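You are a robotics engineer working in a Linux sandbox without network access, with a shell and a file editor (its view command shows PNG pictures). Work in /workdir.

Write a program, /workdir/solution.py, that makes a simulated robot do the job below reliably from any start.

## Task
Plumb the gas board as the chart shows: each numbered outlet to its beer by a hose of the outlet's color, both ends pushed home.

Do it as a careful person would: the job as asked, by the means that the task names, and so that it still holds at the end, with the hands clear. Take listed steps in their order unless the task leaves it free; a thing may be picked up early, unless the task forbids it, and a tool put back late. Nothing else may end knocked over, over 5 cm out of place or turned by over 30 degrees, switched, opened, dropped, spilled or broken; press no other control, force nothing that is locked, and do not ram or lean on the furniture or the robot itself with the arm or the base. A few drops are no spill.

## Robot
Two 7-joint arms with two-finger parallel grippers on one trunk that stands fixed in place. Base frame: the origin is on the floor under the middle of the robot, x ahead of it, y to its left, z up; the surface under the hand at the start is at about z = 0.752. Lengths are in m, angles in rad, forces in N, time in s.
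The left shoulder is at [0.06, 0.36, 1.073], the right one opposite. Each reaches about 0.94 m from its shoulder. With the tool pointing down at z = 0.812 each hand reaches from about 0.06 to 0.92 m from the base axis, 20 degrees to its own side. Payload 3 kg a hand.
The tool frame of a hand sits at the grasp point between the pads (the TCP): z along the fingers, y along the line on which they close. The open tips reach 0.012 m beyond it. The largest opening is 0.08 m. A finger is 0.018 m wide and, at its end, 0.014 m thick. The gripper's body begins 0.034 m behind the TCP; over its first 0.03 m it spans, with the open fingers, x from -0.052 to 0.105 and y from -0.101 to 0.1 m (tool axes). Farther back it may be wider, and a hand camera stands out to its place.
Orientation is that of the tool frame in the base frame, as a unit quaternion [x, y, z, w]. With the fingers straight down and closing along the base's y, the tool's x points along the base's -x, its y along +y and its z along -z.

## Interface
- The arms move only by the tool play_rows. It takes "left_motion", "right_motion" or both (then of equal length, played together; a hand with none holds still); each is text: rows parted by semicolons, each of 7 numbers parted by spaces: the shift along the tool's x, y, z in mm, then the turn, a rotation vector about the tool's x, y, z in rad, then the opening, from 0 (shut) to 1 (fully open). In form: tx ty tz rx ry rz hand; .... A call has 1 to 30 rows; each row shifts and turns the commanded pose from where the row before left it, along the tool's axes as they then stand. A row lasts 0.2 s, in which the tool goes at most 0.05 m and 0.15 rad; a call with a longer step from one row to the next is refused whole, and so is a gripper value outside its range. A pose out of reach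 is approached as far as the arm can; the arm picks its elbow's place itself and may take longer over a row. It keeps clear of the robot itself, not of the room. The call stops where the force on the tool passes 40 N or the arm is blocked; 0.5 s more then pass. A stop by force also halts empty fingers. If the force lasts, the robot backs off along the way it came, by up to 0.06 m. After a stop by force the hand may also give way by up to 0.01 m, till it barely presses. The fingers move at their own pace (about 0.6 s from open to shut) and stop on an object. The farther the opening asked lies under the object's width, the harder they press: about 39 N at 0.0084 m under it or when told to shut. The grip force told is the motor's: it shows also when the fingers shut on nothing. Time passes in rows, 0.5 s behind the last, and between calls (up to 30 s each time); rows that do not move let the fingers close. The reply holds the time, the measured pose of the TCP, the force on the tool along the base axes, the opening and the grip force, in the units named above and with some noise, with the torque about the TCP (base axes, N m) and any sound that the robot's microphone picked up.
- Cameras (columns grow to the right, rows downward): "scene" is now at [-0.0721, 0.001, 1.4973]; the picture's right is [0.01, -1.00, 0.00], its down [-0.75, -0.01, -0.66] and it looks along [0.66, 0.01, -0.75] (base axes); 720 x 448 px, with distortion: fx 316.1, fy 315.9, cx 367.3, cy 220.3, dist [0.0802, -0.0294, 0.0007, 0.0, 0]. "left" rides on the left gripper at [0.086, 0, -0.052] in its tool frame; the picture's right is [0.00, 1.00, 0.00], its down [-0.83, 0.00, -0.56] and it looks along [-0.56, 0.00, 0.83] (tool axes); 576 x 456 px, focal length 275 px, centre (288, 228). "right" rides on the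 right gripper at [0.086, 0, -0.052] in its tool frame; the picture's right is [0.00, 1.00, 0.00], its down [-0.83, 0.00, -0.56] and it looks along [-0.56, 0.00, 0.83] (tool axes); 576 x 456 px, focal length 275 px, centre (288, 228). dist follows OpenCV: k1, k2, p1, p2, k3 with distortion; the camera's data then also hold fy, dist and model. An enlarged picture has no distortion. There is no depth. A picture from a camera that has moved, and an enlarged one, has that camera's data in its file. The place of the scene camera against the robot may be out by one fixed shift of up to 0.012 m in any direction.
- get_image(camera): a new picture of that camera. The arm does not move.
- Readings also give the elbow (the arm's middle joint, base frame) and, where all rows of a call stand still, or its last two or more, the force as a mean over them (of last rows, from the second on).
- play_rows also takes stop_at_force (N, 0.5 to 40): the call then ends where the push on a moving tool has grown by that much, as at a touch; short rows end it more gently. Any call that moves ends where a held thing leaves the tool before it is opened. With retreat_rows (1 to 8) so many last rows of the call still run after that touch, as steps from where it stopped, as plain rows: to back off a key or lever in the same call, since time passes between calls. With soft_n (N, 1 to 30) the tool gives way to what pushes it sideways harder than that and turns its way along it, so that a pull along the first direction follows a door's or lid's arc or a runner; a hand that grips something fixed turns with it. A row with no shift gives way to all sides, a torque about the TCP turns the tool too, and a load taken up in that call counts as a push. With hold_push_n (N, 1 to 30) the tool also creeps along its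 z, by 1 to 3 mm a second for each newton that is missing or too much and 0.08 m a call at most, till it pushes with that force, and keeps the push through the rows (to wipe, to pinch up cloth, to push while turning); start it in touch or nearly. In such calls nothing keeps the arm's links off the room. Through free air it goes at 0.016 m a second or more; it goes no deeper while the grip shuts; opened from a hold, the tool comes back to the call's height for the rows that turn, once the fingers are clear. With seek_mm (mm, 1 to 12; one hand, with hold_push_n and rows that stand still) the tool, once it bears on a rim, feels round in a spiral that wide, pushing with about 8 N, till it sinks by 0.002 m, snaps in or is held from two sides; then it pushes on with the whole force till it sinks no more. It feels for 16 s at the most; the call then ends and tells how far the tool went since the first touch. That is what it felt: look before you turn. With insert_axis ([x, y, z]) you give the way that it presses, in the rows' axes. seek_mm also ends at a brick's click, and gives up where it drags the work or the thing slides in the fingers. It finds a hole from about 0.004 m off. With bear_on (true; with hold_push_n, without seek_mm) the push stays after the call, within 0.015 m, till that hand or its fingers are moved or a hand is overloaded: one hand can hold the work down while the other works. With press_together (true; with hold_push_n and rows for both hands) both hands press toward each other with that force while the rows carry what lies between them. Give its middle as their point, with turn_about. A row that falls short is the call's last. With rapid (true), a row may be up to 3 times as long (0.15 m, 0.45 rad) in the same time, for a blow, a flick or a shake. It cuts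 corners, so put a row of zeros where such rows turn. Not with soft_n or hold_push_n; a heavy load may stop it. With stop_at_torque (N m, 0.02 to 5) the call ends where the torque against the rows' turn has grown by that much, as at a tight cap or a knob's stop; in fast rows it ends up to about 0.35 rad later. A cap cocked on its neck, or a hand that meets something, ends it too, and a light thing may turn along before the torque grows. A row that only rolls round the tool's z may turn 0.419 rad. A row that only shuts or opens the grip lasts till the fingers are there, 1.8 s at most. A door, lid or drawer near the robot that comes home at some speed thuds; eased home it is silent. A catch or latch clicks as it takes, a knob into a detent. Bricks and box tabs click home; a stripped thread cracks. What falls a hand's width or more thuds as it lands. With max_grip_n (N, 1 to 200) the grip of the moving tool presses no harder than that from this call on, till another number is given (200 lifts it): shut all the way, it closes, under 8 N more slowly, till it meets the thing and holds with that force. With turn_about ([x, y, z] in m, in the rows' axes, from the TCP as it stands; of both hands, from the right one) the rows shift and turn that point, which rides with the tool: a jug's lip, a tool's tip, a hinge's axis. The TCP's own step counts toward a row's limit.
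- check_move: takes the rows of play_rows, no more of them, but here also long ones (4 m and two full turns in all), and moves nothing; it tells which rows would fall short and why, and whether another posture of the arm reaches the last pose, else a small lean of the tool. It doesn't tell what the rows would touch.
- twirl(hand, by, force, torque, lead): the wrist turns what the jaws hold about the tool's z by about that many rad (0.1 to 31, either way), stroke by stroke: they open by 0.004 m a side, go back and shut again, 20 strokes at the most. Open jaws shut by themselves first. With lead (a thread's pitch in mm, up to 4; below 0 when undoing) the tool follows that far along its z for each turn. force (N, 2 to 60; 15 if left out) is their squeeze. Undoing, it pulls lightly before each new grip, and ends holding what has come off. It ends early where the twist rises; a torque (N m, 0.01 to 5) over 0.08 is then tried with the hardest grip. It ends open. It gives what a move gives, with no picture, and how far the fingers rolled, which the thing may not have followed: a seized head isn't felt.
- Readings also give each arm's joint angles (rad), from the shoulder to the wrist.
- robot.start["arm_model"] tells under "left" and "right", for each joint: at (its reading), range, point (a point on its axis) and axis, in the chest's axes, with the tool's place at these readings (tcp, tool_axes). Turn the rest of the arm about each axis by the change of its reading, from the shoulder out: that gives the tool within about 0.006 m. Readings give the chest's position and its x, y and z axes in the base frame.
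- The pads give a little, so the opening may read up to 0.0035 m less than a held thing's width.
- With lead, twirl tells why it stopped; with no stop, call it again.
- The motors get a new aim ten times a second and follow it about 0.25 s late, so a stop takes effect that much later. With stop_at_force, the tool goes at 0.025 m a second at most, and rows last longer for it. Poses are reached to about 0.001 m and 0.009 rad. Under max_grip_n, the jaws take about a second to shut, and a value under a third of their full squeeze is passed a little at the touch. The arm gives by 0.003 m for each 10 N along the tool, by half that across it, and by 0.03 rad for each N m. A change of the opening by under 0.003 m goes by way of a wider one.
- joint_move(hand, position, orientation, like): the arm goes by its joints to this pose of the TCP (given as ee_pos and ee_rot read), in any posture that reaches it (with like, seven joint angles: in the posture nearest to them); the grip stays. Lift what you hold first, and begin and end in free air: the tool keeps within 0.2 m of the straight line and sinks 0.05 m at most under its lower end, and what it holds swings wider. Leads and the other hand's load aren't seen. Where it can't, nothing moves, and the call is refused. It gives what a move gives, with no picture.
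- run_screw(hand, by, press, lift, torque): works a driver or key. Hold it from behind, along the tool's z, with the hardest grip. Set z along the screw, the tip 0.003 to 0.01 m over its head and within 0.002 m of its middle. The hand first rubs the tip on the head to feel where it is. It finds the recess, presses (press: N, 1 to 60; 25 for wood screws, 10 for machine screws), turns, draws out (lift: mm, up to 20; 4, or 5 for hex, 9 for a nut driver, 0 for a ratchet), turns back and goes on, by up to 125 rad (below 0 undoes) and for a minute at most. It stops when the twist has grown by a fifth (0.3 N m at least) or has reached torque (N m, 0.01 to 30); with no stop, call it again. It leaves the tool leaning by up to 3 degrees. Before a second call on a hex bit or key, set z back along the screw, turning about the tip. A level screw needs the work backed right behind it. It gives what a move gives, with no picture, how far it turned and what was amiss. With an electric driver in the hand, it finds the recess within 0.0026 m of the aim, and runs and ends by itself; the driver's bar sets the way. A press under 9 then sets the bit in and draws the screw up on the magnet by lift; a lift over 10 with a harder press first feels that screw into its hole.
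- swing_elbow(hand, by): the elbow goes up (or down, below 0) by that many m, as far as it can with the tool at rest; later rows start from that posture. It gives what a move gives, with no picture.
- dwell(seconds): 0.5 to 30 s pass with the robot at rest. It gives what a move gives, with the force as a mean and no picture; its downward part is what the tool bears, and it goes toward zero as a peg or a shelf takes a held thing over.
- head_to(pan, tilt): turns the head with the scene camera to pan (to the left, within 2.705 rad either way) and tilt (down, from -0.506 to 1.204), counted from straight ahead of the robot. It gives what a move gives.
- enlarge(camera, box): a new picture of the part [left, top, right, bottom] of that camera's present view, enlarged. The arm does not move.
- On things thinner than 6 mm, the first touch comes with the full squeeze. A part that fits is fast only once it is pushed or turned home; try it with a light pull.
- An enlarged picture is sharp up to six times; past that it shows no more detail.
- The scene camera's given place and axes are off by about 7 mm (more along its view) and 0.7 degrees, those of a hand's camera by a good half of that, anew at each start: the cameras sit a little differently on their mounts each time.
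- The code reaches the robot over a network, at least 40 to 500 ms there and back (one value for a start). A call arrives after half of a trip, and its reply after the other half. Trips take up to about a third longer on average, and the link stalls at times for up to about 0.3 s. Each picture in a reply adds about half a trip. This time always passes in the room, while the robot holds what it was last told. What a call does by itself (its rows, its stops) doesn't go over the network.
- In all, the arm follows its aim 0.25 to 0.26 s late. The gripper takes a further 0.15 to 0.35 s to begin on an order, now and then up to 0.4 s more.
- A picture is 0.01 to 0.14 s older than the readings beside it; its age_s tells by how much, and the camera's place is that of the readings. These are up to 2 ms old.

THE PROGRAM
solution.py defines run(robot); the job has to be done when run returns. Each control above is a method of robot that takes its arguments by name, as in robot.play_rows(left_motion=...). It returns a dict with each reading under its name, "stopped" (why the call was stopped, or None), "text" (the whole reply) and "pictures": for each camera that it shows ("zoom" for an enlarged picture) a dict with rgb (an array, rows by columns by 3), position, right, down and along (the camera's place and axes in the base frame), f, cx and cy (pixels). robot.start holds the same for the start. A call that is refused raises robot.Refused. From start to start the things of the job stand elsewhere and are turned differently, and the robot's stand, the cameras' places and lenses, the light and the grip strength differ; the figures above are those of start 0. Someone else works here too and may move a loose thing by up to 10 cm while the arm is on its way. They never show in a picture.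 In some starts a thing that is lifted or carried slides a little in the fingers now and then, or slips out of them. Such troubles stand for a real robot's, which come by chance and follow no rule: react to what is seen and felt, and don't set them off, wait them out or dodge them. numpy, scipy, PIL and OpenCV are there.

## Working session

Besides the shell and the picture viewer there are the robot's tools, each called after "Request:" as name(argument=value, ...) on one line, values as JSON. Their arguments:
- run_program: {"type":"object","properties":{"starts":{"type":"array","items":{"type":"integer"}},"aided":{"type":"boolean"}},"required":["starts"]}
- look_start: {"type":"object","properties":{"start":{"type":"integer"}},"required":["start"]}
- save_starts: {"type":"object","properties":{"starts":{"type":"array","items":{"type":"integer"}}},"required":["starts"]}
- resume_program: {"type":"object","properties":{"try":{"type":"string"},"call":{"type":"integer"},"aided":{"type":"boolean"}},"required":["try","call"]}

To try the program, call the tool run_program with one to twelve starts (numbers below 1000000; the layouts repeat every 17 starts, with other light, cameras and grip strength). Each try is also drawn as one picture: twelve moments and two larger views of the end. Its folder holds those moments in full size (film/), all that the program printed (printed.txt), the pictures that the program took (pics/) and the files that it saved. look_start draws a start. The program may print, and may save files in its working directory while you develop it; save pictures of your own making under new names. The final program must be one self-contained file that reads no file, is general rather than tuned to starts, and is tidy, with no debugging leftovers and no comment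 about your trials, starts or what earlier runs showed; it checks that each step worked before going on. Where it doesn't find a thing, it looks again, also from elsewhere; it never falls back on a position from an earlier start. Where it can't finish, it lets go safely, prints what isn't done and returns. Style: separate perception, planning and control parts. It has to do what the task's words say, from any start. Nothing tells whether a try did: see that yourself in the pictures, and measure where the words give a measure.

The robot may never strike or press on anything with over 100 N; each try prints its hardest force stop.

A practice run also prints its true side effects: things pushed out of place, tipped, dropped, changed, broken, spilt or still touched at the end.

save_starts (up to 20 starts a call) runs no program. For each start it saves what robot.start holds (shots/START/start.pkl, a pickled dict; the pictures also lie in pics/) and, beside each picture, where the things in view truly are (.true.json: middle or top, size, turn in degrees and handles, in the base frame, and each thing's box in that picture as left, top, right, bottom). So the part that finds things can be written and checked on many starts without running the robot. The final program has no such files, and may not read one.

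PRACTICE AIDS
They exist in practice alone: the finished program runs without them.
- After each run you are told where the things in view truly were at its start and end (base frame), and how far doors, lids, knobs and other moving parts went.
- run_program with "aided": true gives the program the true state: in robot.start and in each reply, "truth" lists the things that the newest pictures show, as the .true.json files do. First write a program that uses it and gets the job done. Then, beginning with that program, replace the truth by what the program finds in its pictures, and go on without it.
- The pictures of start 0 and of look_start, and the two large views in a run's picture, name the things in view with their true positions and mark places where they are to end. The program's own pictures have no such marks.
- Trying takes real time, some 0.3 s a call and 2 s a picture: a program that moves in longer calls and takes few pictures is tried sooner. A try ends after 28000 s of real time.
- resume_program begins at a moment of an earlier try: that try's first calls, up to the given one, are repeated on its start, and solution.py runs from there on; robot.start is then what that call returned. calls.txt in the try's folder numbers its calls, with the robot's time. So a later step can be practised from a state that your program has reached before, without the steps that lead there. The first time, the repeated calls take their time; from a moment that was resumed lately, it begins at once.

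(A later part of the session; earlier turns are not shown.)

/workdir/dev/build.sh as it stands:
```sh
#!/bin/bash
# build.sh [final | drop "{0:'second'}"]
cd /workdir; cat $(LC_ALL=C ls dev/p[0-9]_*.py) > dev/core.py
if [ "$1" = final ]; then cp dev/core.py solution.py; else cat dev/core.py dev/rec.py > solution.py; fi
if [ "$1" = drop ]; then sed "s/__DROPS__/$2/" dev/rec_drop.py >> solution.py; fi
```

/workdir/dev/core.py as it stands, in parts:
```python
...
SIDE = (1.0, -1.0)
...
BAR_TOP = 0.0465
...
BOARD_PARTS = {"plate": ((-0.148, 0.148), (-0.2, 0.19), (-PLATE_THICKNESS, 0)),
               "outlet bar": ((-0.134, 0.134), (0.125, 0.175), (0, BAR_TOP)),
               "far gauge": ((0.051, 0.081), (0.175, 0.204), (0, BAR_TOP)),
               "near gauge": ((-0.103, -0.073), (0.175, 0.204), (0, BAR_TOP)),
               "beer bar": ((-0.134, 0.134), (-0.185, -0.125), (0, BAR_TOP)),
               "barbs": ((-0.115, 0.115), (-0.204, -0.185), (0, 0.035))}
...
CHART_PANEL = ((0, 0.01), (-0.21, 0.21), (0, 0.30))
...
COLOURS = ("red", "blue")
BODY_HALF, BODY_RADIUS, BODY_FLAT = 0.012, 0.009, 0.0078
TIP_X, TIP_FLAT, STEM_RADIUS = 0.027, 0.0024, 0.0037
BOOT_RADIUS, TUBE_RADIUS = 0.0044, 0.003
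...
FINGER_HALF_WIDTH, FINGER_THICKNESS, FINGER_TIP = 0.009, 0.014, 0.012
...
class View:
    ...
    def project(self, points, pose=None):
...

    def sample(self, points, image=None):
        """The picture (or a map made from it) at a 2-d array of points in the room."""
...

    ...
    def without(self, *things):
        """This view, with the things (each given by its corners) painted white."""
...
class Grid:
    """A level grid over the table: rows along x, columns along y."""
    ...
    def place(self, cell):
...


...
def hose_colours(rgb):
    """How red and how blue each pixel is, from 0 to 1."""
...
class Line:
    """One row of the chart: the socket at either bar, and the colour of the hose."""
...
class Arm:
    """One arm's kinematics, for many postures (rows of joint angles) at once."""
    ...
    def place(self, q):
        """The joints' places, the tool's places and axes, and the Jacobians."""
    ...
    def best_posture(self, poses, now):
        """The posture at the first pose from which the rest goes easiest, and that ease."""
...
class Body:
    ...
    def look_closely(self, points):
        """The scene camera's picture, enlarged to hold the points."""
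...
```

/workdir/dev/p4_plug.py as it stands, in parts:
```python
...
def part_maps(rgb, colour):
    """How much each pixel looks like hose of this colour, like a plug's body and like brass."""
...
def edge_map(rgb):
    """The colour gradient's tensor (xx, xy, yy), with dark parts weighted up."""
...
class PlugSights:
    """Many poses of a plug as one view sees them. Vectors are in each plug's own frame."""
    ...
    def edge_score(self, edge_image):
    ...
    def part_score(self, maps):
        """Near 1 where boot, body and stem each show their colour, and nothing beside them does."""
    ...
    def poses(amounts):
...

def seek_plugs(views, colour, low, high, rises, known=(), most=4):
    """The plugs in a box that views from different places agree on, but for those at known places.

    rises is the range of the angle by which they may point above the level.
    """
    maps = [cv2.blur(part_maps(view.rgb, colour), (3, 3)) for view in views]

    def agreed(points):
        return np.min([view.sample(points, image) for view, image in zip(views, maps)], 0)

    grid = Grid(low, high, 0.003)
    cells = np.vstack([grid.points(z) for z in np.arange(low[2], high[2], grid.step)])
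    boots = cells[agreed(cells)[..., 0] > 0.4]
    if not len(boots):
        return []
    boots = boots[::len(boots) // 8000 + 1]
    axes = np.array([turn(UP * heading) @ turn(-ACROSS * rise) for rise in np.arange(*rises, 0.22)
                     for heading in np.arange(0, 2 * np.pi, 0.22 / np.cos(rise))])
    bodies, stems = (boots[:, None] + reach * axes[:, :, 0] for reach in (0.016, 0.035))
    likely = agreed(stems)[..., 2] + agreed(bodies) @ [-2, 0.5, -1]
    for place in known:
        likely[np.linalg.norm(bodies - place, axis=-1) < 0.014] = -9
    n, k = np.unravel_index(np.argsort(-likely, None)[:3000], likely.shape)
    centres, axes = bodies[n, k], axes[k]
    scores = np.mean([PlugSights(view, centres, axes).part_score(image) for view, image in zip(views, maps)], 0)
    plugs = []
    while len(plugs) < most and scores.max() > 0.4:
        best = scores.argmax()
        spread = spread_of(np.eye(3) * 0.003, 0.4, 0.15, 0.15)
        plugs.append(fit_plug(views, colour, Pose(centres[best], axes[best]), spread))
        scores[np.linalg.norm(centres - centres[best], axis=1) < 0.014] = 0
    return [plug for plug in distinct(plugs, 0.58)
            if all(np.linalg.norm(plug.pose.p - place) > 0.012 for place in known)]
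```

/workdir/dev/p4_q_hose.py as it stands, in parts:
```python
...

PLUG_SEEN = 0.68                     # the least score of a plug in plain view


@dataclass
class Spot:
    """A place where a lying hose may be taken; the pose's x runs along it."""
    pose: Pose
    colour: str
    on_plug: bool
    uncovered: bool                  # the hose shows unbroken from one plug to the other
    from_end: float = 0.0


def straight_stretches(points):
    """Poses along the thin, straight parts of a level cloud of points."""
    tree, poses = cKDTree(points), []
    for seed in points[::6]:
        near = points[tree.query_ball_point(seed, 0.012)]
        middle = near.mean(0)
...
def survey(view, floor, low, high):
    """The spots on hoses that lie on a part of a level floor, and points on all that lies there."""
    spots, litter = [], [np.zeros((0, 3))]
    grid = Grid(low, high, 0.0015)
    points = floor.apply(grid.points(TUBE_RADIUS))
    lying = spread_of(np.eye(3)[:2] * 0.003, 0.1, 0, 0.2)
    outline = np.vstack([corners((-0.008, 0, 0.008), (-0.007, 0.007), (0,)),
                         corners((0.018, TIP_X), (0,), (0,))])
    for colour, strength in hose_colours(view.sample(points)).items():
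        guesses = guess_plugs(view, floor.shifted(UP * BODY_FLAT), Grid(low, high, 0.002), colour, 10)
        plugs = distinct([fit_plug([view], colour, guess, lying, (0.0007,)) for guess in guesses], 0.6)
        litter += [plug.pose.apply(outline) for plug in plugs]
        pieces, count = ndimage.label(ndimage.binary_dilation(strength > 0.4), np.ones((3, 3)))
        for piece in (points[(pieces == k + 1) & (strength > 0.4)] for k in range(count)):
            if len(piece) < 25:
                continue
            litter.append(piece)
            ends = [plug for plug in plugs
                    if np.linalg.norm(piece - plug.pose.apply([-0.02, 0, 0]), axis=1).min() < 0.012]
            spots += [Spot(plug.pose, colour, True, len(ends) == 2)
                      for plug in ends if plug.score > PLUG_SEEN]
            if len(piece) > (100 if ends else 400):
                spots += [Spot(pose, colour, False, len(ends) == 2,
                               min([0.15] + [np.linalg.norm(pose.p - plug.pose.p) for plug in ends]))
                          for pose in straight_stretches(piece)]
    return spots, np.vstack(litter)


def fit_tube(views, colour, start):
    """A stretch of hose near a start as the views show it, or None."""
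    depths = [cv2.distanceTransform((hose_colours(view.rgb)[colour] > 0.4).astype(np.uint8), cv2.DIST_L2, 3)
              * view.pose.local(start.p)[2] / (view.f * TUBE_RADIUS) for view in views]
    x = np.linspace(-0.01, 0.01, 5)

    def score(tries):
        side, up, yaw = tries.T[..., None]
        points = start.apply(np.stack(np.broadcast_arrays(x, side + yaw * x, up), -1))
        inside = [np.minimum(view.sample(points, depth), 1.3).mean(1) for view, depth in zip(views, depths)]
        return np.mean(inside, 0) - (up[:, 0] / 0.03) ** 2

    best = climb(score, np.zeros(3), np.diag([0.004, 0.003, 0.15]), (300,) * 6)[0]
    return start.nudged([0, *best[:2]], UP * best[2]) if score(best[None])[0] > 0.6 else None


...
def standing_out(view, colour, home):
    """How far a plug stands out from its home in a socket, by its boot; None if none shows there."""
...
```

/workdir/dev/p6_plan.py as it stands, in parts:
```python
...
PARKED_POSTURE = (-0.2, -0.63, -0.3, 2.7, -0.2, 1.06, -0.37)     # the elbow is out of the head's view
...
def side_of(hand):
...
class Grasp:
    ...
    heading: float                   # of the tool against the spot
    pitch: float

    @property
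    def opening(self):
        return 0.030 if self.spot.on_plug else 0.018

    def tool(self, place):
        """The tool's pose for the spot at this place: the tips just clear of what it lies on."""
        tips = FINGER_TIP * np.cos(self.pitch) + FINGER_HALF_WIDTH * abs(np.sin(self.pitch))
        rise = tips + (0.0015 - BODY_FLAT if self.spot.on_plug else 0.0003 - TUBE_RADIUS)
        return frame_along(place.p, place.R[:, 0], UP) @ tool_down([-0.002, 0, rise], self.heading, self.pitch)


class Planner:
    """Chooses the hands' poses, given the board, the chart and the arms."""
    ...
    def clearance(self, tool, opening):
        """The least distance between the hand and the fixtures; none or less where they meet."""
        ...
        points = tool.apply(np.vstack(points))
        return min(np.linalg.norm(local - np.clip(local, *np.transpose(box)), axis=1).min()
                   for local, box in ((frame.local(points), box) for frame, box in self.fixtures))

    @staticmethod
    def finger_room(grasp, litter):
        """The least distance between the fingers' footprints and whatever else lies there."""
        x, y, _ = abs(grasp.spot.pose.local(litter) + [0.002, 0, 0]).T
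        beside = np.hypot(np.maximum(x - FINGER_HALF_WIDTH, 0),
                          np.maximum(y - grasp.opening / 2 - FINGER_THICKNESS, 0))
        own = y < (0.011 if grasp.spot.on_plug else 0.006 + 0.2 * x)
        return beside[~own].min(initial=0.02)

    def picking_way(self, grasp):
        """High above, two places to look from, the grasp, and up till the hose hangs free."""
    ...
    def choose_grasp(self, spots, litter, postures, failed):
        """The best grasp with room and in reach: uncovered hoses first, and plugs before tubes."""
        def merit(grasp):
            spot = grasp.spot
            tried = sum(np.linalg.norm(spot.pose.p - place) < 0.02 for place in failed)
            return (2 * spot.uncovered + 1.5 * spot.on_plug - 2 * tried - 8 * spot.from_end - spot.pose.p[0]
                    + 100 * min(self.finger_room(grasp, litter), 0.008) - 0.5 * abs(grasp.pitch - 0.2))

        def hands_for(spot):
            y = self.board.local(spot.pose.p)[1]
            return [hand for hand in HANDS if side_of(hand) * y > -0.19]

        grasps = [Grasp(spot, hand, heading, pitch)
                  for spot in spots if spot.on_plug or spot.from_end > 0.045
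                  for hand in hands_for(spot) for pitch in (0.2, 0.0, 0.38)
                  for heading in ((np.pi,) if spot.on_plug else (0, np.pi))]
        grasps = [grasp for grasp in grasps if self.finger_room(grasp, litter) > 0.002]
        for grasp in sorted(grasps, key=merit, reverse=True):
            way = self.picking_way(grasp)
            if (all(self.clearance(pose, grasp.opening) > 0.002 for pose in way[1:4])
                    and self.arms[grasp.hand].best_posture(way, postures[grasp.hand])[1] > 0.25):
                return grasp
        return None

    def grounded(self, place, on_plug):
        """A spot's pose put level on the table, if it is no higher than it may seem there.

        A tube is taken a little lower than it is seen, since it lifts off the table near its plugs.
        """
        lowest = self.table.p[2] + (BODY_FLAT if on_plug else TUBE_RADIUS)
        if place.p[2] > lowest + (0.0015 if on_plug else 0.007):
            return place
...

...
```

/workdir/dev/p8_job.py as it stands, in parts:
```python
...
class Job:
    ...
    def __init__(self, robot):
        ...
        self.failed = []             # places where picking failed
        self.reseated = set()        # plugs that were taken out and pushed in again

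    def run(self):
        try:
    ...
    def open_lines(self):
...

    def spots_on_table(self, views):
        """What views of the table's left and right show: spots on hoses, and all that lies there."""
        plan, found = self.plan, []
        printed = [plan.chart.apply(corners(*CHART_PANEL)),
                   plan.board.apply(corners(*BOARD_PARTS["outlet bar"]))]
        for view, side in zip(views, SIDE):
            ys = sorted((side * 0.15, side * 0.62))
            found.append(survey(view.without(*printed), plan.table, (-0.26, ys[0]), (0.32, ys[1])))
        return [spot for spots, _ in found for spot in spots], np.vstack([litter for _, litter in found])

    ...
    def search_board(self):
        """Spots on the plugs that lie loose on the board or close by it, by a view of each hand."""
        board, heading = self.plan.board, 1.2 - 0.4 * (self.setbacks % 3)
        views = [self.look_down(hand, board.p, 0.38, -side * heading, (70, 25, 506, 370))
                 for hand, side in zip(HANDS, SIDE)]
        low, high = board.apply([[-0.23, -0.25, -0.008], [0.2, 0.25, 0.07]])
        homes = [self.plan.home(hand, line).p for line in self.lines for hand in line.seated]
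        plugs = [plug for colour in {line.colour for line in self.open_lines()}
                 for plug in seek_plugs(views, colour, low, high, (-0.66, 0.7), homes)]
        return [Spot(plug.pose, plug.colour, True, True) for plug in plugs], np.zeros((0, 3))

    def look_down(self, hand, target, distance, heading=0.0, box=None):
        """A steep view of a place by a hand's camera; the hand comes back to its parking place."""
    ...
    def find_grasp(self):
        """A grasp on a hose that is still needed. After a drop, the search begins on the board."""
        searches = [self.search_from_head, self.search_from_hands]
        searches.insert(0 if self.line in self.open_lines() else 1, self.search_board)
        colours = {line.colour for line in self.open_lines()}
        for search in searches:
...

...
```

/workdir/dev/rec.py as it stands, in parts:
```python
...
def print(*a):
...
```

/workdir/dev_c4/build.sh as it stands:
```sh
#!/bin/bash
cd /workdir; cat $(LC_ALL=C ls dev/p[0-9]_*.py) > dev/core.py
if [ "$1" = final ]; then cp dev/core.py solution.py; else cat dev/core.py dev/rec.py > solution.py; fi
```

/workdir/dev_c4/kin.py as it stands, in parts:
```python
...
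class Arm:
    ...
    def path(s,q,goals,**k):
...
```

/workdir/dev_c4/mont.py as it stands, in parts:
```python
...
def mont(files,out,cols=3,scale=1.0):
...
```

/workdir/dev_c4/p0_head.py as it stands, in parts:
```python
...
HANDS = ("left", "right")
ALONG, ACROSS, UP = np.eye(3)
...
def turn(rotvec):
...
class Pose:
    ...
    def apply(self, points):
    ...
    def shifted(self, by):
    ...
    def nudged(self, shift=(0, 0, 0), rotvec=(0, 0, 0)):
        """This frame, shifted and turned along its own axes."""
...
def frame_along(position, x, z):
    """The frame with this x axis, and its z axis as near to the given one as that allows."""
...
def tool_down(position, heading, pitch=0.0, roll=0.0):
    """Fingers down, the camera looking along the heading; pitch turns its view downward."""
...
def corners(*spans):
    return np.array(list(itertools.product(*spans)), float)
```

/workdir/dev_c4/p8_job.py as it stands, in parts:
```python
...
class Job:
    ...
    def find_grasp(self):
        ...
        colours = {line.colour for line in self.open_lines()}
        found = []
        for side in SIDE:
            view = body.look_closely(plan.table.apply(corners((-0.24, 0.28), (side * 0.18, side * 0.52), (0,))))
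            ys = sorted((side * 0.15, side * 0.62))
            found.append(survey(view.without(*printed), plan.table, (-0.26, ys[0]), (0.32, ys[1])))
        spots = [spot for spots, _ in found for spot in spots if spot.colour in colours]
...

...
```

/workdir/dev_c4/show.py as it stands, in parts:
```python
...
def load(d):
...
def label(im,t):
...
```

```bash
cd /workdir; cp -r dev dev_c5; python3 - <<'E'
import re
def sub(path, old, new):
    s=open(path).read(); assert s.count(old)==1,(path,old,s.count(old)); open(path,'w').write(s.replace(old,new))
P='dev/p4_plug.py'
sub(P,'''def seek_plugs(views, colour, low, high, rises, known=(), most=4):
    """The plugs in a box that views from different places agree on, but for those at known places.

    rises is the range of the angle by which they may point above the level.
    """
    maps = [cv2.blur(part_maps(view.rgb, colour), (3, 3)) for view in views]

    def agreed(points):
        return np.min([view.sample(points, image) for view, image in zip(views, maps)], 0)

    grid = Grid(low, high, 0.003)
    cells = np.vstack([grid.points(z) for z in np.arange(low[2], high[2], grid.step)])
    boots = cells[agreed(cells)[..., 0] > 0.4]
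    if not len(boots):
''','''def hose_cells(views, colour, low, high):
    """The points in a box at which all views show hose of this colour."""
    grid = Grid(low, high, 0.003)
    cells = np.vstack([grid.points(z) for z in np.arange(low[2], high[2], grid.step)])
    shown = [view.sample(cells, cv2.blur(hose_colours(view.rgb)[colour], (3, 3))) for view in views]
    return cells[np.min(shown, 0) > 0.4]


def seek_plugs(views, colour, low, high, rises, known=(), most=4):
    """The plugs in a box that views from different places agree on, but for those at known places.

    rises is the range of the angle by which they may point above the level.
    """
    maps = [cv2.blur(part_maps(view.rgb, colour), (3, 3)) for view in views]

    def agreed(points):
        return np.min([view.sample(points, image) for view, image in zip(views, maps)], 0)

    boots = hose_cells(views, colour, low, high)
    if not len(boots):
''')
P='dev/p4_q_hose.py'
sub(P,'''PLUG_SEEN = 0.68                     # the least score of a plug in plain view
''','''PLUG_SEEN = 0.68                     # the least score of a plug in plain view
PLUG_OUTLINE = np.vstack([corners((-0.008, 0, 0.008), (-0.007, 0.007), (0,)),
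                          corners((0.018, TIP_X), (0,), (0,))])
''')
sub(P,'''    outline = np.vstack([corners((-0.008, 0, 0.008), (-0.007, 0.007), (0,)),
                         corners((0.018, TIP_X), (0,), (0,))])
''','')
sub(P,'plug.pose.apply(outline)','plug.pose.apply(PLUG_OUTLINE)')
sub(P,'''def fit_tube(views, colour, start):
    """A stretch of hose near a start as the views show it, or None."""
    depths = [cv2.distanceTransform((hose_colours(view.rgb)[colour] > 0.4).astype(np.uint8), cv2.DIST_L2, 3)
              * view.pose.local(start.p)[2] / (view.f * TUBE_RADIUS) for view in views]
    x = np.linspace(-0.01, 0.01, 5)

    def score(tries):
        side, up, yaw = tries.T[..., None]
        points = start.apply(np.stack(np.broadcast_arrays(x, side + yaw * x, up), -1))
        inside = [np.minimum(view.sample(points, depth), 1.3).mean(1) for view, depth in zip(views, depths)]
        return np.mean(inside, 0) - (up[:, 0] / 0.03) ** 2
''','''def depth_in_tube(view, colour, near):
    """How far each pixel lies inside hose of this colour, in radii of a tube near the point."""
    hose = (hose_colours(view.rgb)[colour] > 0.4).astype(np.uint8)
    radius = TUBE_RADIUS * view.f / view.pose.local(near)[2]
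    return np.minimum(cv2.distanceTransform(hose, cv2.DIST_L2, 3) / radius, 1.3)


def spots_behind(views, plug):
    """The spots along the hose behind a plug, as far as the views agree on its course."""
    depths = [depth_in_tube(view, plug.colour, plug.pose.p) for view in views]
    bends = corners((0,), *[np.linspace(-0.5, 0.5, 11)] * 2)
    pose, spots, step = plug.pose.nudged(-ALONG * 0.02, UP * np.pi), [], 0.007
    for from_end in np.arange(0.02 + step, 0.15, step):
        ways = (pose.R @ turn(bends))[..., 0]
        points = pose.p + ways[:, None] * step * np.array([[0.5], [1], [1.5]])
        inside = np.mean([view.sample(points, depth) for view, depth in zip(views, depths)], (0, 2))
        best = np.argmax(inside - 0.4 * (bends ** 2).sum(1))
        if inside[best] < 0.5:
            break
        pose = frame_along(pose.p + step * ways[best], ways[best], UP)
        spots.append(Spot(pose, plug.colour, False, True, from_end))
    return spots


def survey_in_depth(views, low, high, seated):
    """As survey, but for hoses at any height in a box, and without the plugs at the seated poses."""
    spots, litter = [], [pose.apply(PLUG_OUTLINE) for pose in seated]
    for colour in COLOURS:
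        litter.append(hose_cells(views, colour, low, high))
        for plug in seek_plugs(views, colour, low, high, (-0.66, 0.7), [pose.p for pose in seated]):
            litter.append(plug.pose.apply(PLUG_OUTLINE))
            if plug.score > PLUG_SEEN:
                spots += [Spot(plug.pose, colour, True, True), *spots_behind(views, plug)]
    return spots, np.vstack(litter)


def fit_tube(views, colour, start):
    """A stretch of hose near a start as the views show it, or None."""
    depths = [depth_in_tube(view, colour, start.p) for view in views]
    x = np.linspace(-0.01, 0.01, 5)

    def score(tries):
        side, up, yaw = tries.T[..., None]
        points = start.apply(np.stack(np.broadcast_arrays(x, side + yaw * x, up), -1))
        inside = [view.sample(points, depth).mean(1) for view, depth in zip(views, depths)]
        return np.mean(inside, 0) - (up[:, 0] / 0.03) ** 2
''')
P='dev/p6_plan.py'
sub(P,'''    pitch: float

''','''    pitch: float
    roll: float

''')
sub(P,'''        tips = FINGER_TIP * np.cos(self.pitch) + FINGER_HALF_WIDTH * abs(np.sin(self.pitch))
        rise = tips + (0.0015 - BODY_FLAT if self.spot.on_plug else 0.0003 - TUBE_RADIUS)
        return frame_along(place.p, place.R[:, 0], UP) @ tool_down([-0.002, 0, rise], self.heading, self.pitch)
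''','''        tool = tool_down([-0.002, 0, 0], self.heading, self.pitch, self.roll)
        tips = abs(tool.R[2]) @ [FINGER_HALF_WIDTH, self.opening / 2 + FINGER_THICKNESS, FINGER_TIP]
        rise = tips + (0.0015 - BODY_FLAT if self.spot.on_plug else 0.0003 - TUBE_RADIUS)
        return frame_along(place.p, place.R[:, 0], UP) @ tool.shifted(UP * rise)
''')
sub(P,'''        def merit(grasp):
            spot = grasp.spot
            tried = sum(np.linalg.norm(spot.pose.p - place) < 0.02 for place in failed)
            return (2 * spot.uncovered + 1.5 * spot.on_plug - 2 * tried - 8 * spot.from_end - spot.pose.p[0]
                    + 100 * min(self.finger_room(grasp, litter), 0.008) - 0.5 * abs(grasp.pitch - 0.2))

        def hands_for(spot):
            y = self.board.local(spot.pose.p)[1]
            return [hand for hand in HANDS if side_of(hand) * y > -0.19]

        grasps = [Grasp(spot, hand, heading, pitch)
                  for spot in spots if spot.on_plug or spot.from_end > 0.045
                  for hand in hands_for(spot) for pitch in (0.2, 0.0, 0.38)
                  for heading in ((np.pi,) if spot.on_plug else (0, np.pi))]
        grasps = [grasp for grasp in grasps if self.finger_room(grasp, litter) > 0.002]
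        for grasp in sorted(grasps, key=merit, reverse=True):
            way = self.picking_way(grasp)
            if (all(self.clearance(pose, grasp.opening) > 0.002 for pose in way[1:4])
                    and self.arms[grasp.hand].best_posture(way, postures[grasp.hand])[1] > 0.25):
                return grasp
        return None
''','''        rated = []
        for spot in spots:
            room = self.finger_room(spot, litter)
            if room < 0.002 or not (spot.on_plug or spot.from_end > 0.045):
                continue
            tried = sum(np.linalg.norm(spot.pose.p - place) < 0.02 for place in failed)
            merit = (2 * spot.uncovered + 1.5 * spot.on_plug - 2 * tried - 8 * spot.from_end
                     + 100 * min(room, 0.008) - spot.pose.p[0])
            rated += [(merit - 0.5 * abs(grasp.pitch - 0.2) - 6 * abs(grasp.roll), grasp)
                      for grasp in self.grasps_at(spot)]
        for _, grasp in sorted(rated, key=lambda pair: -pair[0]):
            way = self.picking_way(grasp)
            if (all(self.clearance(pose, grasp.spot.opening) > 0.002 for pose in way[3:0:-1])
                    and self.arms[grasp.hand].best_posture(way, postures[grasp.hand])[1] > 0.25):
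                return grasp
        return None

    def grasps_at(self, spot):
        """The ways to take a spot. A slight roll lets the palm pass over a bar."""
        y = self.board.local(spot.pose.p)[1]
        return [Grasp(spot, hand, heading, pitch, roll)
                for hand in HANDS if side_of(hand) * y > -0.19
                for heading in ((np.pi,) if spot.on_plug else (0, np.pi))
                for pitch in (0.2, 0.0, 0.38) for roll in (0.0, -0.06, 0.06)]
''')
sub(P,'''    def finger_room(grasp, litter):
        """The least distance between the fingers' footprints and whatever else lies there."""
        x, y, _ = abs(grasp.spot.pose.local(litter) + [0.002, 0, 0]).T
        beside = np.hypot(np.maximum(x - FINGER_HALF_WIDTH, 0),
                          np.maximum(y - grasp.opening / 2 - FINGER_THICKNESS, 0))
        own = y < (0.011 if grasp.spot.on_plug else 0.006 + 0.2 * x)
''','''    def finger_room(spot, litter):
        """The least distance between the fingers' footprints and whatever else lies there."""
        x, y, _ = abs(spot.pose.local(litter) + [0.002, 0, 0]).T
        beside = np.hypot(np.maximum(x - FINGER_HALF_WIDTH, 0),
                          np.maximum(y - spot.opening / 2 - FINGER_THICKNESS, 0))
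        own = y < (0.011 if spot.on_plug else 0.006 + 0.2 * x)
''')
sub(P,'''    @property
    def opening(self):
        return 0.030 if self.spot.on_plug else 0.018

''','')
sub(P,'self.opening / 2 + FINGER_THICKNESS, FINGER_TIP]','self.spot.opening / 2 + FINGER_THICKNESS, FINGER_TIP]')
sub('dev/p4_q_hose.py','''    from_end: float = 0.0

''','''    from_end: float = 0.0

    @property
    def opening(self):
        """How wide the fingers come down round it."""
        return 0.030 if self.on_plug else 0.018

''')
sub(P,'''        """A spot's pose put level on the table, if it is no higher than it may seem there.

        A tube is taken a little lower than it is seen, since it lifts off the table near its plugs.
        """
        lowest = self.table.p[2] + (BODY_FLAT if on_plug else TUBE_RADIUS)
''','''        """A spot's pose put level on the table or the plate, if it is no higher than it may seem there.

        A tube is taken a little lower than it is seen, since it lifts off them near its plugs.
        """
        on_plate = distance_to_box(self.board.local(place.p)[:2], BOARD_PARTS["plate"][:2]) < 0.01
        lowest = (self.board if on_plate else self.table).p[2] + (BODY_FLAT if on_plug else TUBE_RADIUS)
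''')
sub(P,'''        return min(np.linalg.norm(local - np.clip(local, *np.transpose(box)), axis=1).min()
                   for local, box in ((frame.local(points), box) for frame, box in self.fixtures))
''','''        return min(distance_to_box(frame.local(points), box).min() for frame, box in self.fixtures)
''')
sub('dev/p0_head.py','''    return np.array(list(itertools.product(*spans)), float)
''','''    return np.array(list(itertools.product(*spans)), float)


def distance_to_box(points, spans):
    return np.linalg.norm(points - np.clip(points, *np.transpose(spans)), axis=-1)
''')
P='dev/p8_job.py'
sub(P,'''        plan, found = self.plan, []
        printed = [plan.chart.apply(corners(*CHART_PANEL)),
                   plan.board.apply(corners(*BOARD_PARTS["outlet bar"]))]
        for view, side in zip(views, SIDE):
            ys = sorted((side * 0.15, side * 0.62))
            found.append(survey(view.without(*printed), plan.table, (-0.26, ys[0]), (0.32, ys[1])))
''','''        found = []
        for view, side in zip(views, SIDE):
            ys = sorted((side * 0.15, side * 0.62))
            found.append(survey(self.unprinted(view), self.plan.table, (-0.26, ys[0]), (0.32, ys[1])))
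''')
sub(P,'''    def spots_on_table(self, views):
''','''    def unprinted(self, view):
        """A view without the chart and the outlets' labels, which have the hoses' colours."""
        labels = corners(*BOARD_PARTS["outlet bar"][:2], (BAR_TOP,))
        return view.without(self.plan.chart.apply(corners(*CHART_PANEL)), self.plan.board.apply(labels))

    def spots_on_table(self, views):
''')
sub(P,'''        """Spots on the plugs that lie loose on the board or close by it, by a view of each hand."""
        board, heading = self.plan.board, 1.2 - 0.4 * (self.setbacks % 3)
        views = [self.look_down(hand, board.p, 0.38, -side * heading, (70, 25, 506, 370))
                 for hand, side in zip(HANDS, SIDE)]
        low, high = board.apply([[-0.23, -0.25, -0.008], [0.2, 0.25, 0.07]])
        homes = [self.plan.home(hand, line).p for line in self.lines for hand in line.seated]
        plugs = [plug for colour in {line.colour for line in self.open_lines()}
                 for plug in seek_plugs(views, colour, low, high, (-0.66, 0.7), homes)]
        return [Spot(plug.pose, plug.colour, True, True) for plug in plugs], np.zeros((0, 3))
''','''        """What the hands' cameras show on the board and close by it, each time from other places."""
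        board, heading = self.plan.board, next(self.outlooks)
        views = [self.unprinted(self.look_down(hand, board.p, 0.38, -side * heading, (70, 25, 506, 370)))
                 for hand, side in zip(HANDS, SIDE)]
        low, high = board.apply([[-0.23, -0.25, -0.008], [0.2, 0.25, 0.09]])
        homes = [self.plan.home(hand, line) for line in self.lines for hand in line.seated]
        return survey_in_depth(views, low, high, homes)
''')
sub(P,'''        searches = [self.search_from_head, self.search_from_hands]
        searches.insert(0 if self.line in self.open_lines() else 1, self.search_board)
''','''        searches = [self.search_from_head, self.search_board, self.search_from_hands]
        if self.line in self.open_lines():
            searches = [self.search_board] * 2 + searches
''')
sub(P,'''        self.reseated = set()        # plugs that were taken out and pushed in again
''','''        self.reseated = set()        # plugs that were taken out and pushed in again
        self.outlooks = itertools.cycle((1.2, 0.5, 0.85))     # headings for looks at the board
''')
s=open(P).read(); s=s.replace('grasp.opening','spot.opening'); open(P,'w').write(s)
E
bash dev/build.sh
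cat > tmp/drop2.py <<'E'
import sys; sys.path.insert(0,'/workdir/dev')
from show import *
import time
S=pickle.load(open('/workdir/shots/0/start.pkl','rb'))
arms={h:Arm(S,h) for h in HANDS}
ims=[]
for a in sys.argv[1:]:
    r,ks=a.split(':'); D=load(r); B=D['board']; P=Planner(arms,B,D['chart'])
    idx=[i for i,e in enumerate(D['log']) if 'search_board' in e['tag'] and e['camera']=='left']
    low, high = B.apply([[-0.23, -0.25, -0.008], [0.2, 0.25, 0.09]])
    top=B.apply(corners(*BOARD_PARTS['outlet bar'][:2],(BAR_TOP,))); ch=D['chart'].apply(corners(*CHART_PANEL))
    for k in map(int,ks.split(',')):
        i=idx[k]; views=[view(D,j).without(top,ch) for j in (i,i+1)]
        j=max(j for j in range(i) if 'look_at_board' in D['log'][j]['tag']); sv=view(D,j)
        homes=[]
        for h in HANDS:
            for s in range(6):
                home=P.home(h,Line(1,(s,s),'red'))
                if any((standing_out(sv,c,home) or 1)<0.005 or standing_out(sv,c,home)==0 for c in COLOURS): homes.append(home)
        t=time.time(); spots,litter=survey_in_depth(views,low,high,homes); t1=time.time()
        g=P.choose_grasp(spots,litter,{h:np.array(PARKED_POSTURE) for h in HANDS},[])
        print(r,k,len(homes),round(t1-t,1),round(time.time()-t1,1),[(s.colour,np.round(B.local(s.pose.p),3)) for s in spots if s.on_plug],len(spots),g and (g.hand,g.spot.on_plug,round(g.spot.from_end,3),round(g.heading,1),g.pitch,g.roll,np.round(B.local(g.spot.pose.p),3)))
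        im=np.ascontiguousarray(sv.rgb).copy()
        for s in spots:
            cv2.circle(im,tuple(map(int,sv.project(s.pose.p))),4 if s.on_plug else 2,(0,255,0) if P.finger_room(s,litter)>0.002 else (255,255,0),-1)
        if g:
            T=g.tool(g.spot.pose)
            for sy in (1,-1):
                cv2.polylines(im,[cv2.convexHull(sv.project(T.apply(corners((-0.009,0.009),(sy*g.spot.opening/2,sy*(g.spot.opening/2+0.014)),(0.012,)))).astype(np.int32))],True,(255,0,255),1)
        ims.append(label(im,f'{r} {k}'))
mont(ims,'/workdir/tmp/m.png',3,0.9)
E
python3 tmp/drop2.py 013_start37:0,1,-1 013_start35:0,1,-1 013_start45:0,1,-1
```

```text
013_start37 0 0 1.6 0.1 [('red', array([-0.077,  0.067,  0.013])), ('red', array([-0.082,  0.084,  0.006]))] 31 ('left', False, np.float64(0.118), 3.1, 0.2, 0.0, array([-0.011,  0.096,  0.093]))
013_start37 1 8 3.7 0.1 [('red', array([-0.09 ,  0.045,  0.028]))] 19 ('left', True, 0.0, 3.1, 0.2, 0.0, array([-0.09 ,  0.045,  0.028]))
013_start37 -1 10 4.7 0.0 [] 0 None
013_start35 0 1 1.2 0.2 [('blue', array([-0.032,  0.091,  0.006])), ('blue', array([-0.023,  0.116,  0.01 ]))] 38 ('left', False, np.float64(0.048), 3.1, 0.2, 0.06, array([0.011, 0.07 , 0.005]))
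013_start35 1 7 2.9 0.0 [('red', array([-0.034,  0.039,  0.011])), ('blue', array([-0.023,  0.122,  0.006]))] 12 None
013_start35 -1 10 3.2 0.0 [] 0 None
013_start45 0 0 1.5 0.1 [('red', array([-0.041, -0.021,  0.009])), ('red', array([-0.034, -0.059,  0.009]))] 38 ('left', True, 0.0, 3.1, 0.2, 0.0, array([-0.041, -0.021,  0.009]))
013_start45 1 6 3.4 0.0 [] 0 None
013_start45 -1 10 3.8 0.0 [('red', array([-0.033, -0.07 ,  0.01 ]))] 17 None
```

View /workdir/tmp/m.png

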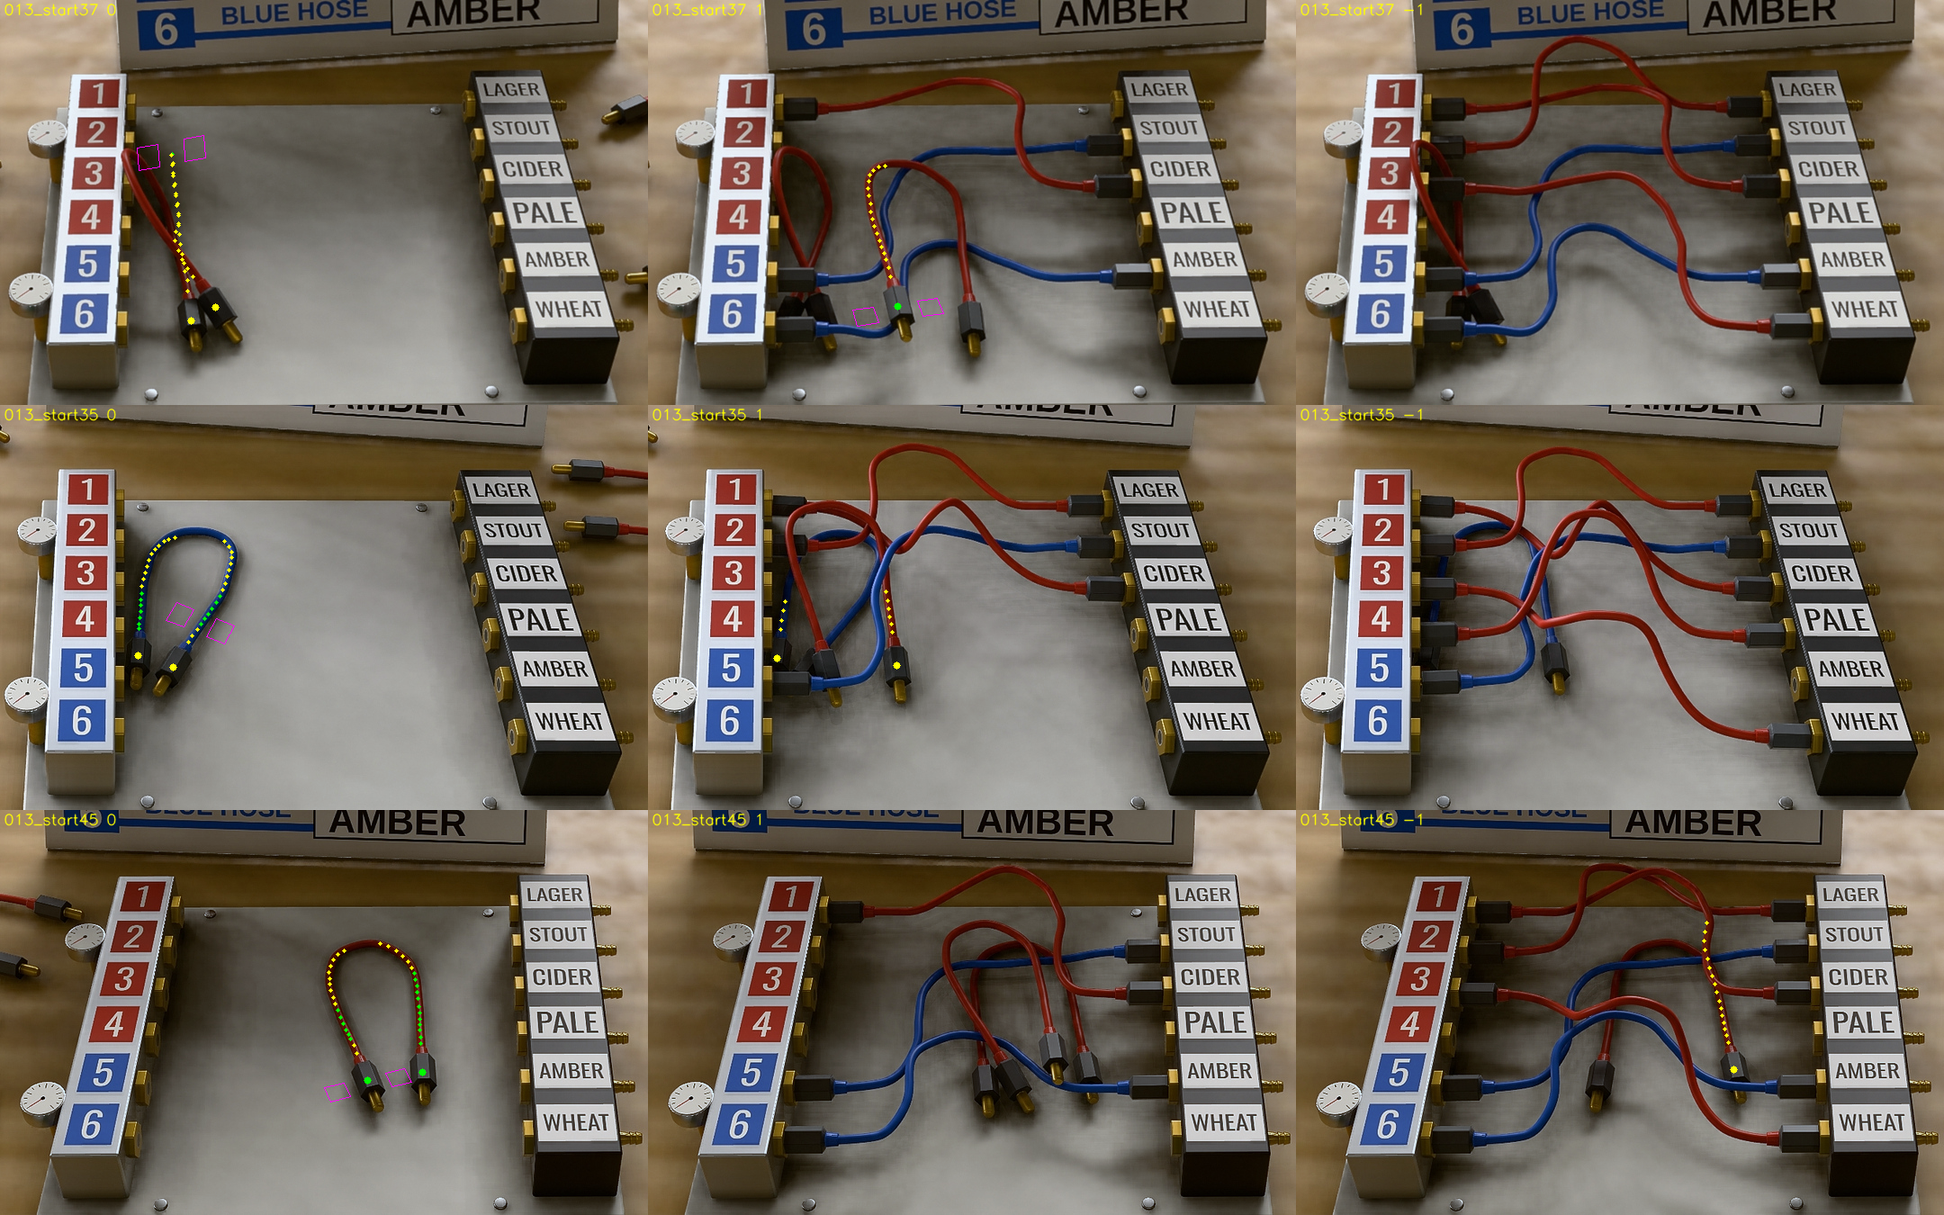

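```bash
cd /workdir; cat > tmp/drop3.py <<'E'
import sys; sys.path.insert(0,'/workdir/dev')
from show import *
import time, core
ims=[]
fp=core.fit_plug
def spy(v,c,s,*a):
    p=fp(v,c,s,*a); print('      ',np.round(B.local(s.p),3),np.round(s.R[:,0],1),'->',round(p.score,2)); return p
core.fit_plug=spy
for a in sys.argv[1:]:
    r,ks=a.split(':'); D=load(r); B=D['board']; P=Planner({},B,D['chart'])
    idx=[i for i,e in enumerate(D['log']) if 'search_board' in e['tag'] and e['camera']=='left']
    low, high = B.apply([[-0.23, -0.25, -0.008], [0.2, 0.25, 0.09]])
    top=B.apply(corners(*BOARD_PARTS['outlet bar'][:2],(BAR_TOP,))); ch=D['chart'].apply(corners(*CHART_PANEL))
    for k in map(int,ks.split(',')):
        i=idx[k]
        j=max(j for j in range(i) if 'look_at_board' in D['log'][j]['tag']); sv=view(D,j)
        views=[view(D,j).without(top,ch) for j in (j,i,i+1)]
        homes=[]
        for h in HANDS:
            for s in range(6):
                home=P.home(h,Line(1,(s,s),'red'))
                if any((standing_out(sv,c,home) or 1)<0.005 or standing_out(sv,c,home)==0 for c in COLOURS): homes.append(home)
        for vs in (views,views[1:]):
            print(r,k,len(vs),len(hose_cells(vs,'red',low,high)))
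            seek_plugs(vs,'red',low,high,(-0.66,0.7),[h.p for h in homes])
        for v in views:
            ims.append(v.rgb)
        for v in views:
            ims.append((255*part_maps(v.rgb,'red')).astype(np.uint8))
mont(ims,'/workdir/tmp/m.png',3,0.9)
E
python3 tmp/drop3.py 013_start45:1
```

```text
013_start45 1 3 3305
       [ 0.112 -0.06   0.041] [ 0.6 -0.5  0.6] -> 0.35
       [-0.042 -0.02   0.012] [-0.8 -0.4 -0.4] -> 0.74
       [0.119 0.068 0.037] [ 0.6 -0.7  0.2] -> 0.3
       [0.123 0.084 0.028] [ 0.7 -0.7 -0. ] -> 0.31
013_start45 1 2 6462
       [0.12  0.069 0.034] [ 0.7 -0.7 -0. ] -> 0.49
       [0.111 0.069 0.049] [ 0.7 -0.7 -0. ] -> 0.5
       [ 0.112 -0.058  0.04 ] [ 0.8 -0.6  0.2] -> 0.49
       [0.137 0.08  0.007] [ 0.6 -0.7  0.2] -> 0.47
```

View /workdir/tmp/m.png

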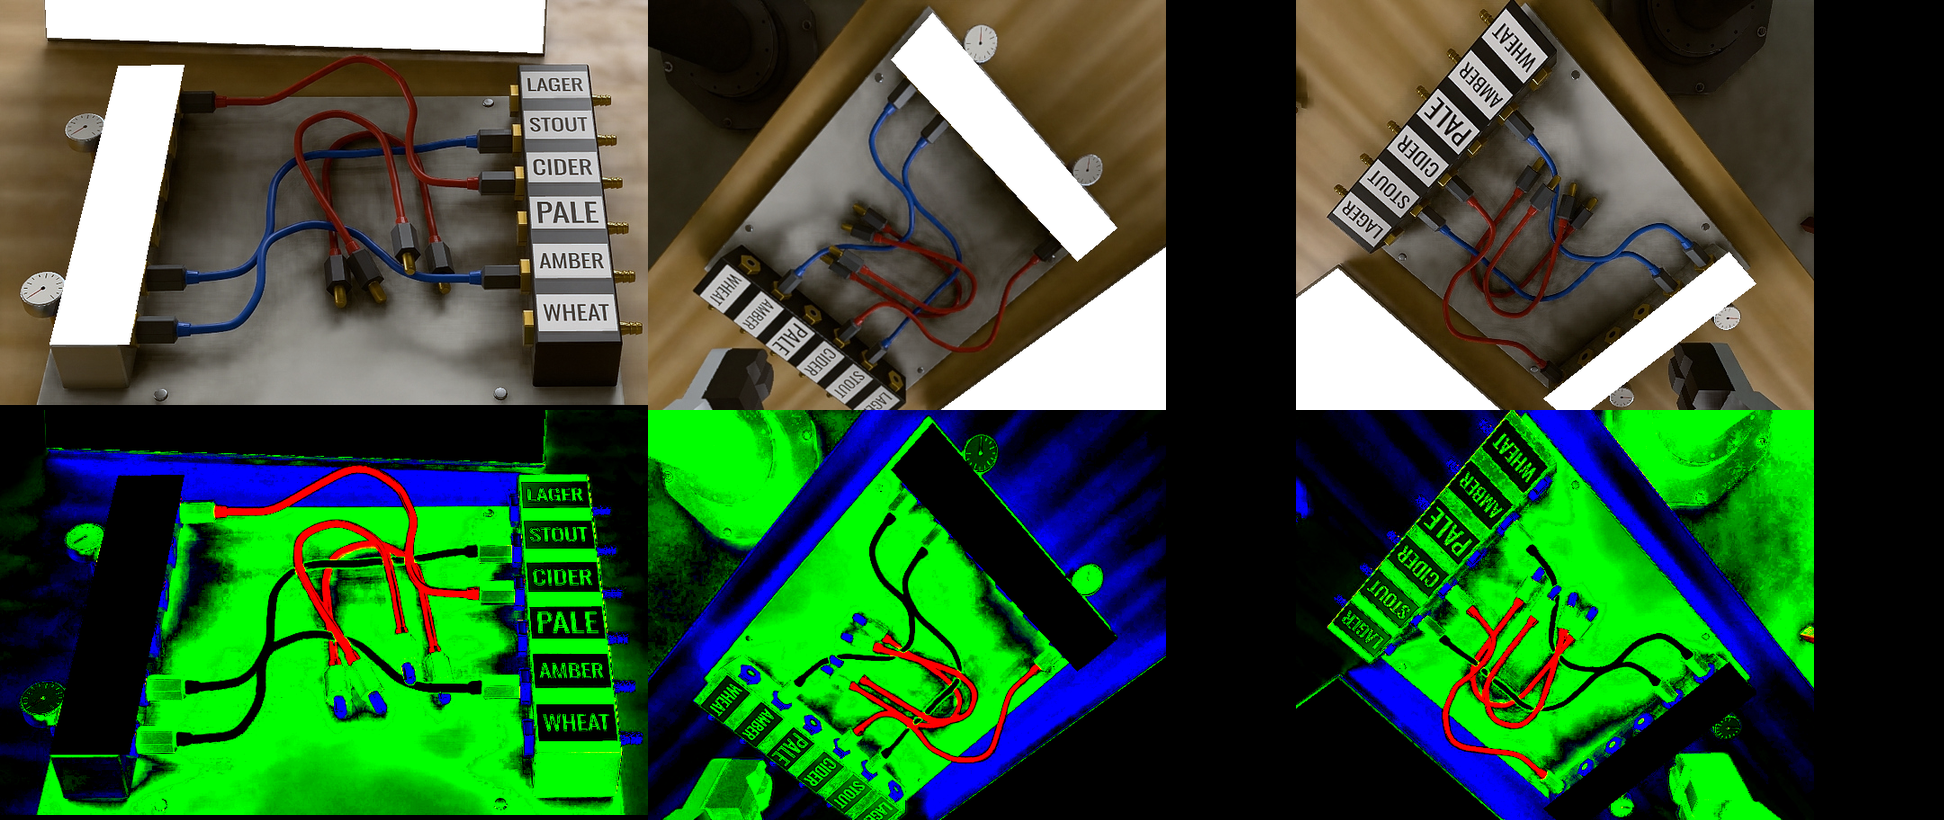

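```bash
cd /workdir; python3 - <<'E'
def sub(path, old, new):
    s=open(path).read(); assert s.count(old)==1,(path,old,s.count(old)); open(path,'w').write(s.replace(old,new))
P='dev/p4_plug.py'
sub(P,'''    maps = [cv2.blur(part_maps(view.rgb, colour), (3, 3)) for view in views]

    def agreed(points):
''','''    maps = [cv2.blur(part_maps(view.rgb, colour), (3, 3)) for view in views]
    for view, image in zip(views, maps):         # wood may look like brass, but is wider than a stem
        width = int(4 * STEM_RADIUS * view.f / view.pose.local((low + high) / 2)[2])
        image[..., 2] -= 0.6 * ndimage.grey_opening(image[..., 2], width)

    def agreed(points):
''')
sub(P,'''    scores = np.mean([PlugSights(view, centres, axes).part_score(image) for view, image in zip(views, maps)], 0)
''','''    sights = [PlugSights(view, centres, axes) for view in views]
    scores = np.mean([sight.part_score(image) + sight.edge_score(edge_map(sight.view.rgb))
                      for sight, image in zip(sights, maps)], 0)
''')
P='dev/p8_job.py'
sub(P,'''        """What the hands' cameras show on the board and close by it, each time from other places."""
        board, heading = self.plan.board, next(self.outlooks)
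        views = [self.unprinted(self.look_down(hand, board.p, 0.38, -side * heading, (70, 25, 506, 370)))
                 for hand, side in zip(HANDS, SIDE)]
''','''        """What lies on the board and close by it. The hands look from other places each time."""
        board, heading = self.plan.board, next(self.outlooks)
        views = [self.look_down(hand, board.p, 0.38, -side * heading, (70, 25, 506, 370))
                 for hand, side in zip(HANDS, SIDE)]
        views.append(self.body.look_closely(board.apply(corners((-0.22, 0.2), (-0.23, 0.23), (0.03,)))))
''')
sub(P,'survey_in_depth(views, low, high, homes)','survey_in_depth([self.unprinted(view) for view in views], low, high, homes)')
sub('dev/p4_q_hose.py','[pose.p for pose in seated]):','[pose.p for pose in seated], 6):')
sub('dev/p4_q_hose.py','if inside[best] < 0.5:','if inside[best] < 0.55:')
sub('tmp/drop2.py','''        j=max(j for j in range(i) if 'look_at_board' in D['log'][j]['tag']); sv=view(D,j)
''','''        j=max(j for j in range(i) if 'look_at_board' in D['log'][j]['tag']); sv=view(D,j); views.append(sv.without(top,ch))
''')
E
bash dev/build.sh; python3 tmp/drop2.py 013_start37:0,1,-1 013_start35:0,1,-1 013_start45:0,1,-1
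```

```text
013_start37 0 0 2.9 0.1 [('red', array([-0.077,  0.067,  0.014])), ('red', array([-0.082,  0.084,  0.007]))] 32 ('left', False, np.float64(0.097), 0, 0.38, 0.0, array([-0.004,  0.119,  0.05 ]))
013_start37 1 8 4.9 0.1 [('red', array([-0.087, -0.004,  0.009])), ('red', array([-0.09 ,  0.045,  0.029]))] 38 ('left', True, 0.0, 3.1, 0.2, 0.0, array([-0.087, -0.004,  0.009]))
013_start37 -1 10 5.2 0.0 [] 0 None
013_start35 0 1 1.8 0.4 [('blue', array([-0.032,  0.091,  0.007])), ('blue', array([-0.023,  0.116,  0.007]))] 38 ('left', False, np.float64(0.062), 3.1, 0.2, 0.06, array([0.024, 0.064, 0.002]))
013_start35 1 7 4.8 0.0 [('red', array([-0.034,  0.039,  0.011]))] 7 None
013_start35 -1 10 5.1 0.0 [] 0 None
013_start45 0 0 2.2 0.1 [('red', array([-0.041, -0.021,  0.008])), ('red', array([-0.034, -0.059,  0.008]))] 38 ('left', True, 0.0, 3.1, 0.2, 0.0, array([-0.041, -0.021,  0.008]))
013_start45 1 6 4.6 0.0 [('red', array([-0.042, -0.019,  0.011]))] 19 None
013_start45 -1 10 5.7 0.0 [('red', array([-0.04 ,  0.024,  0.008]))] 4 None
```

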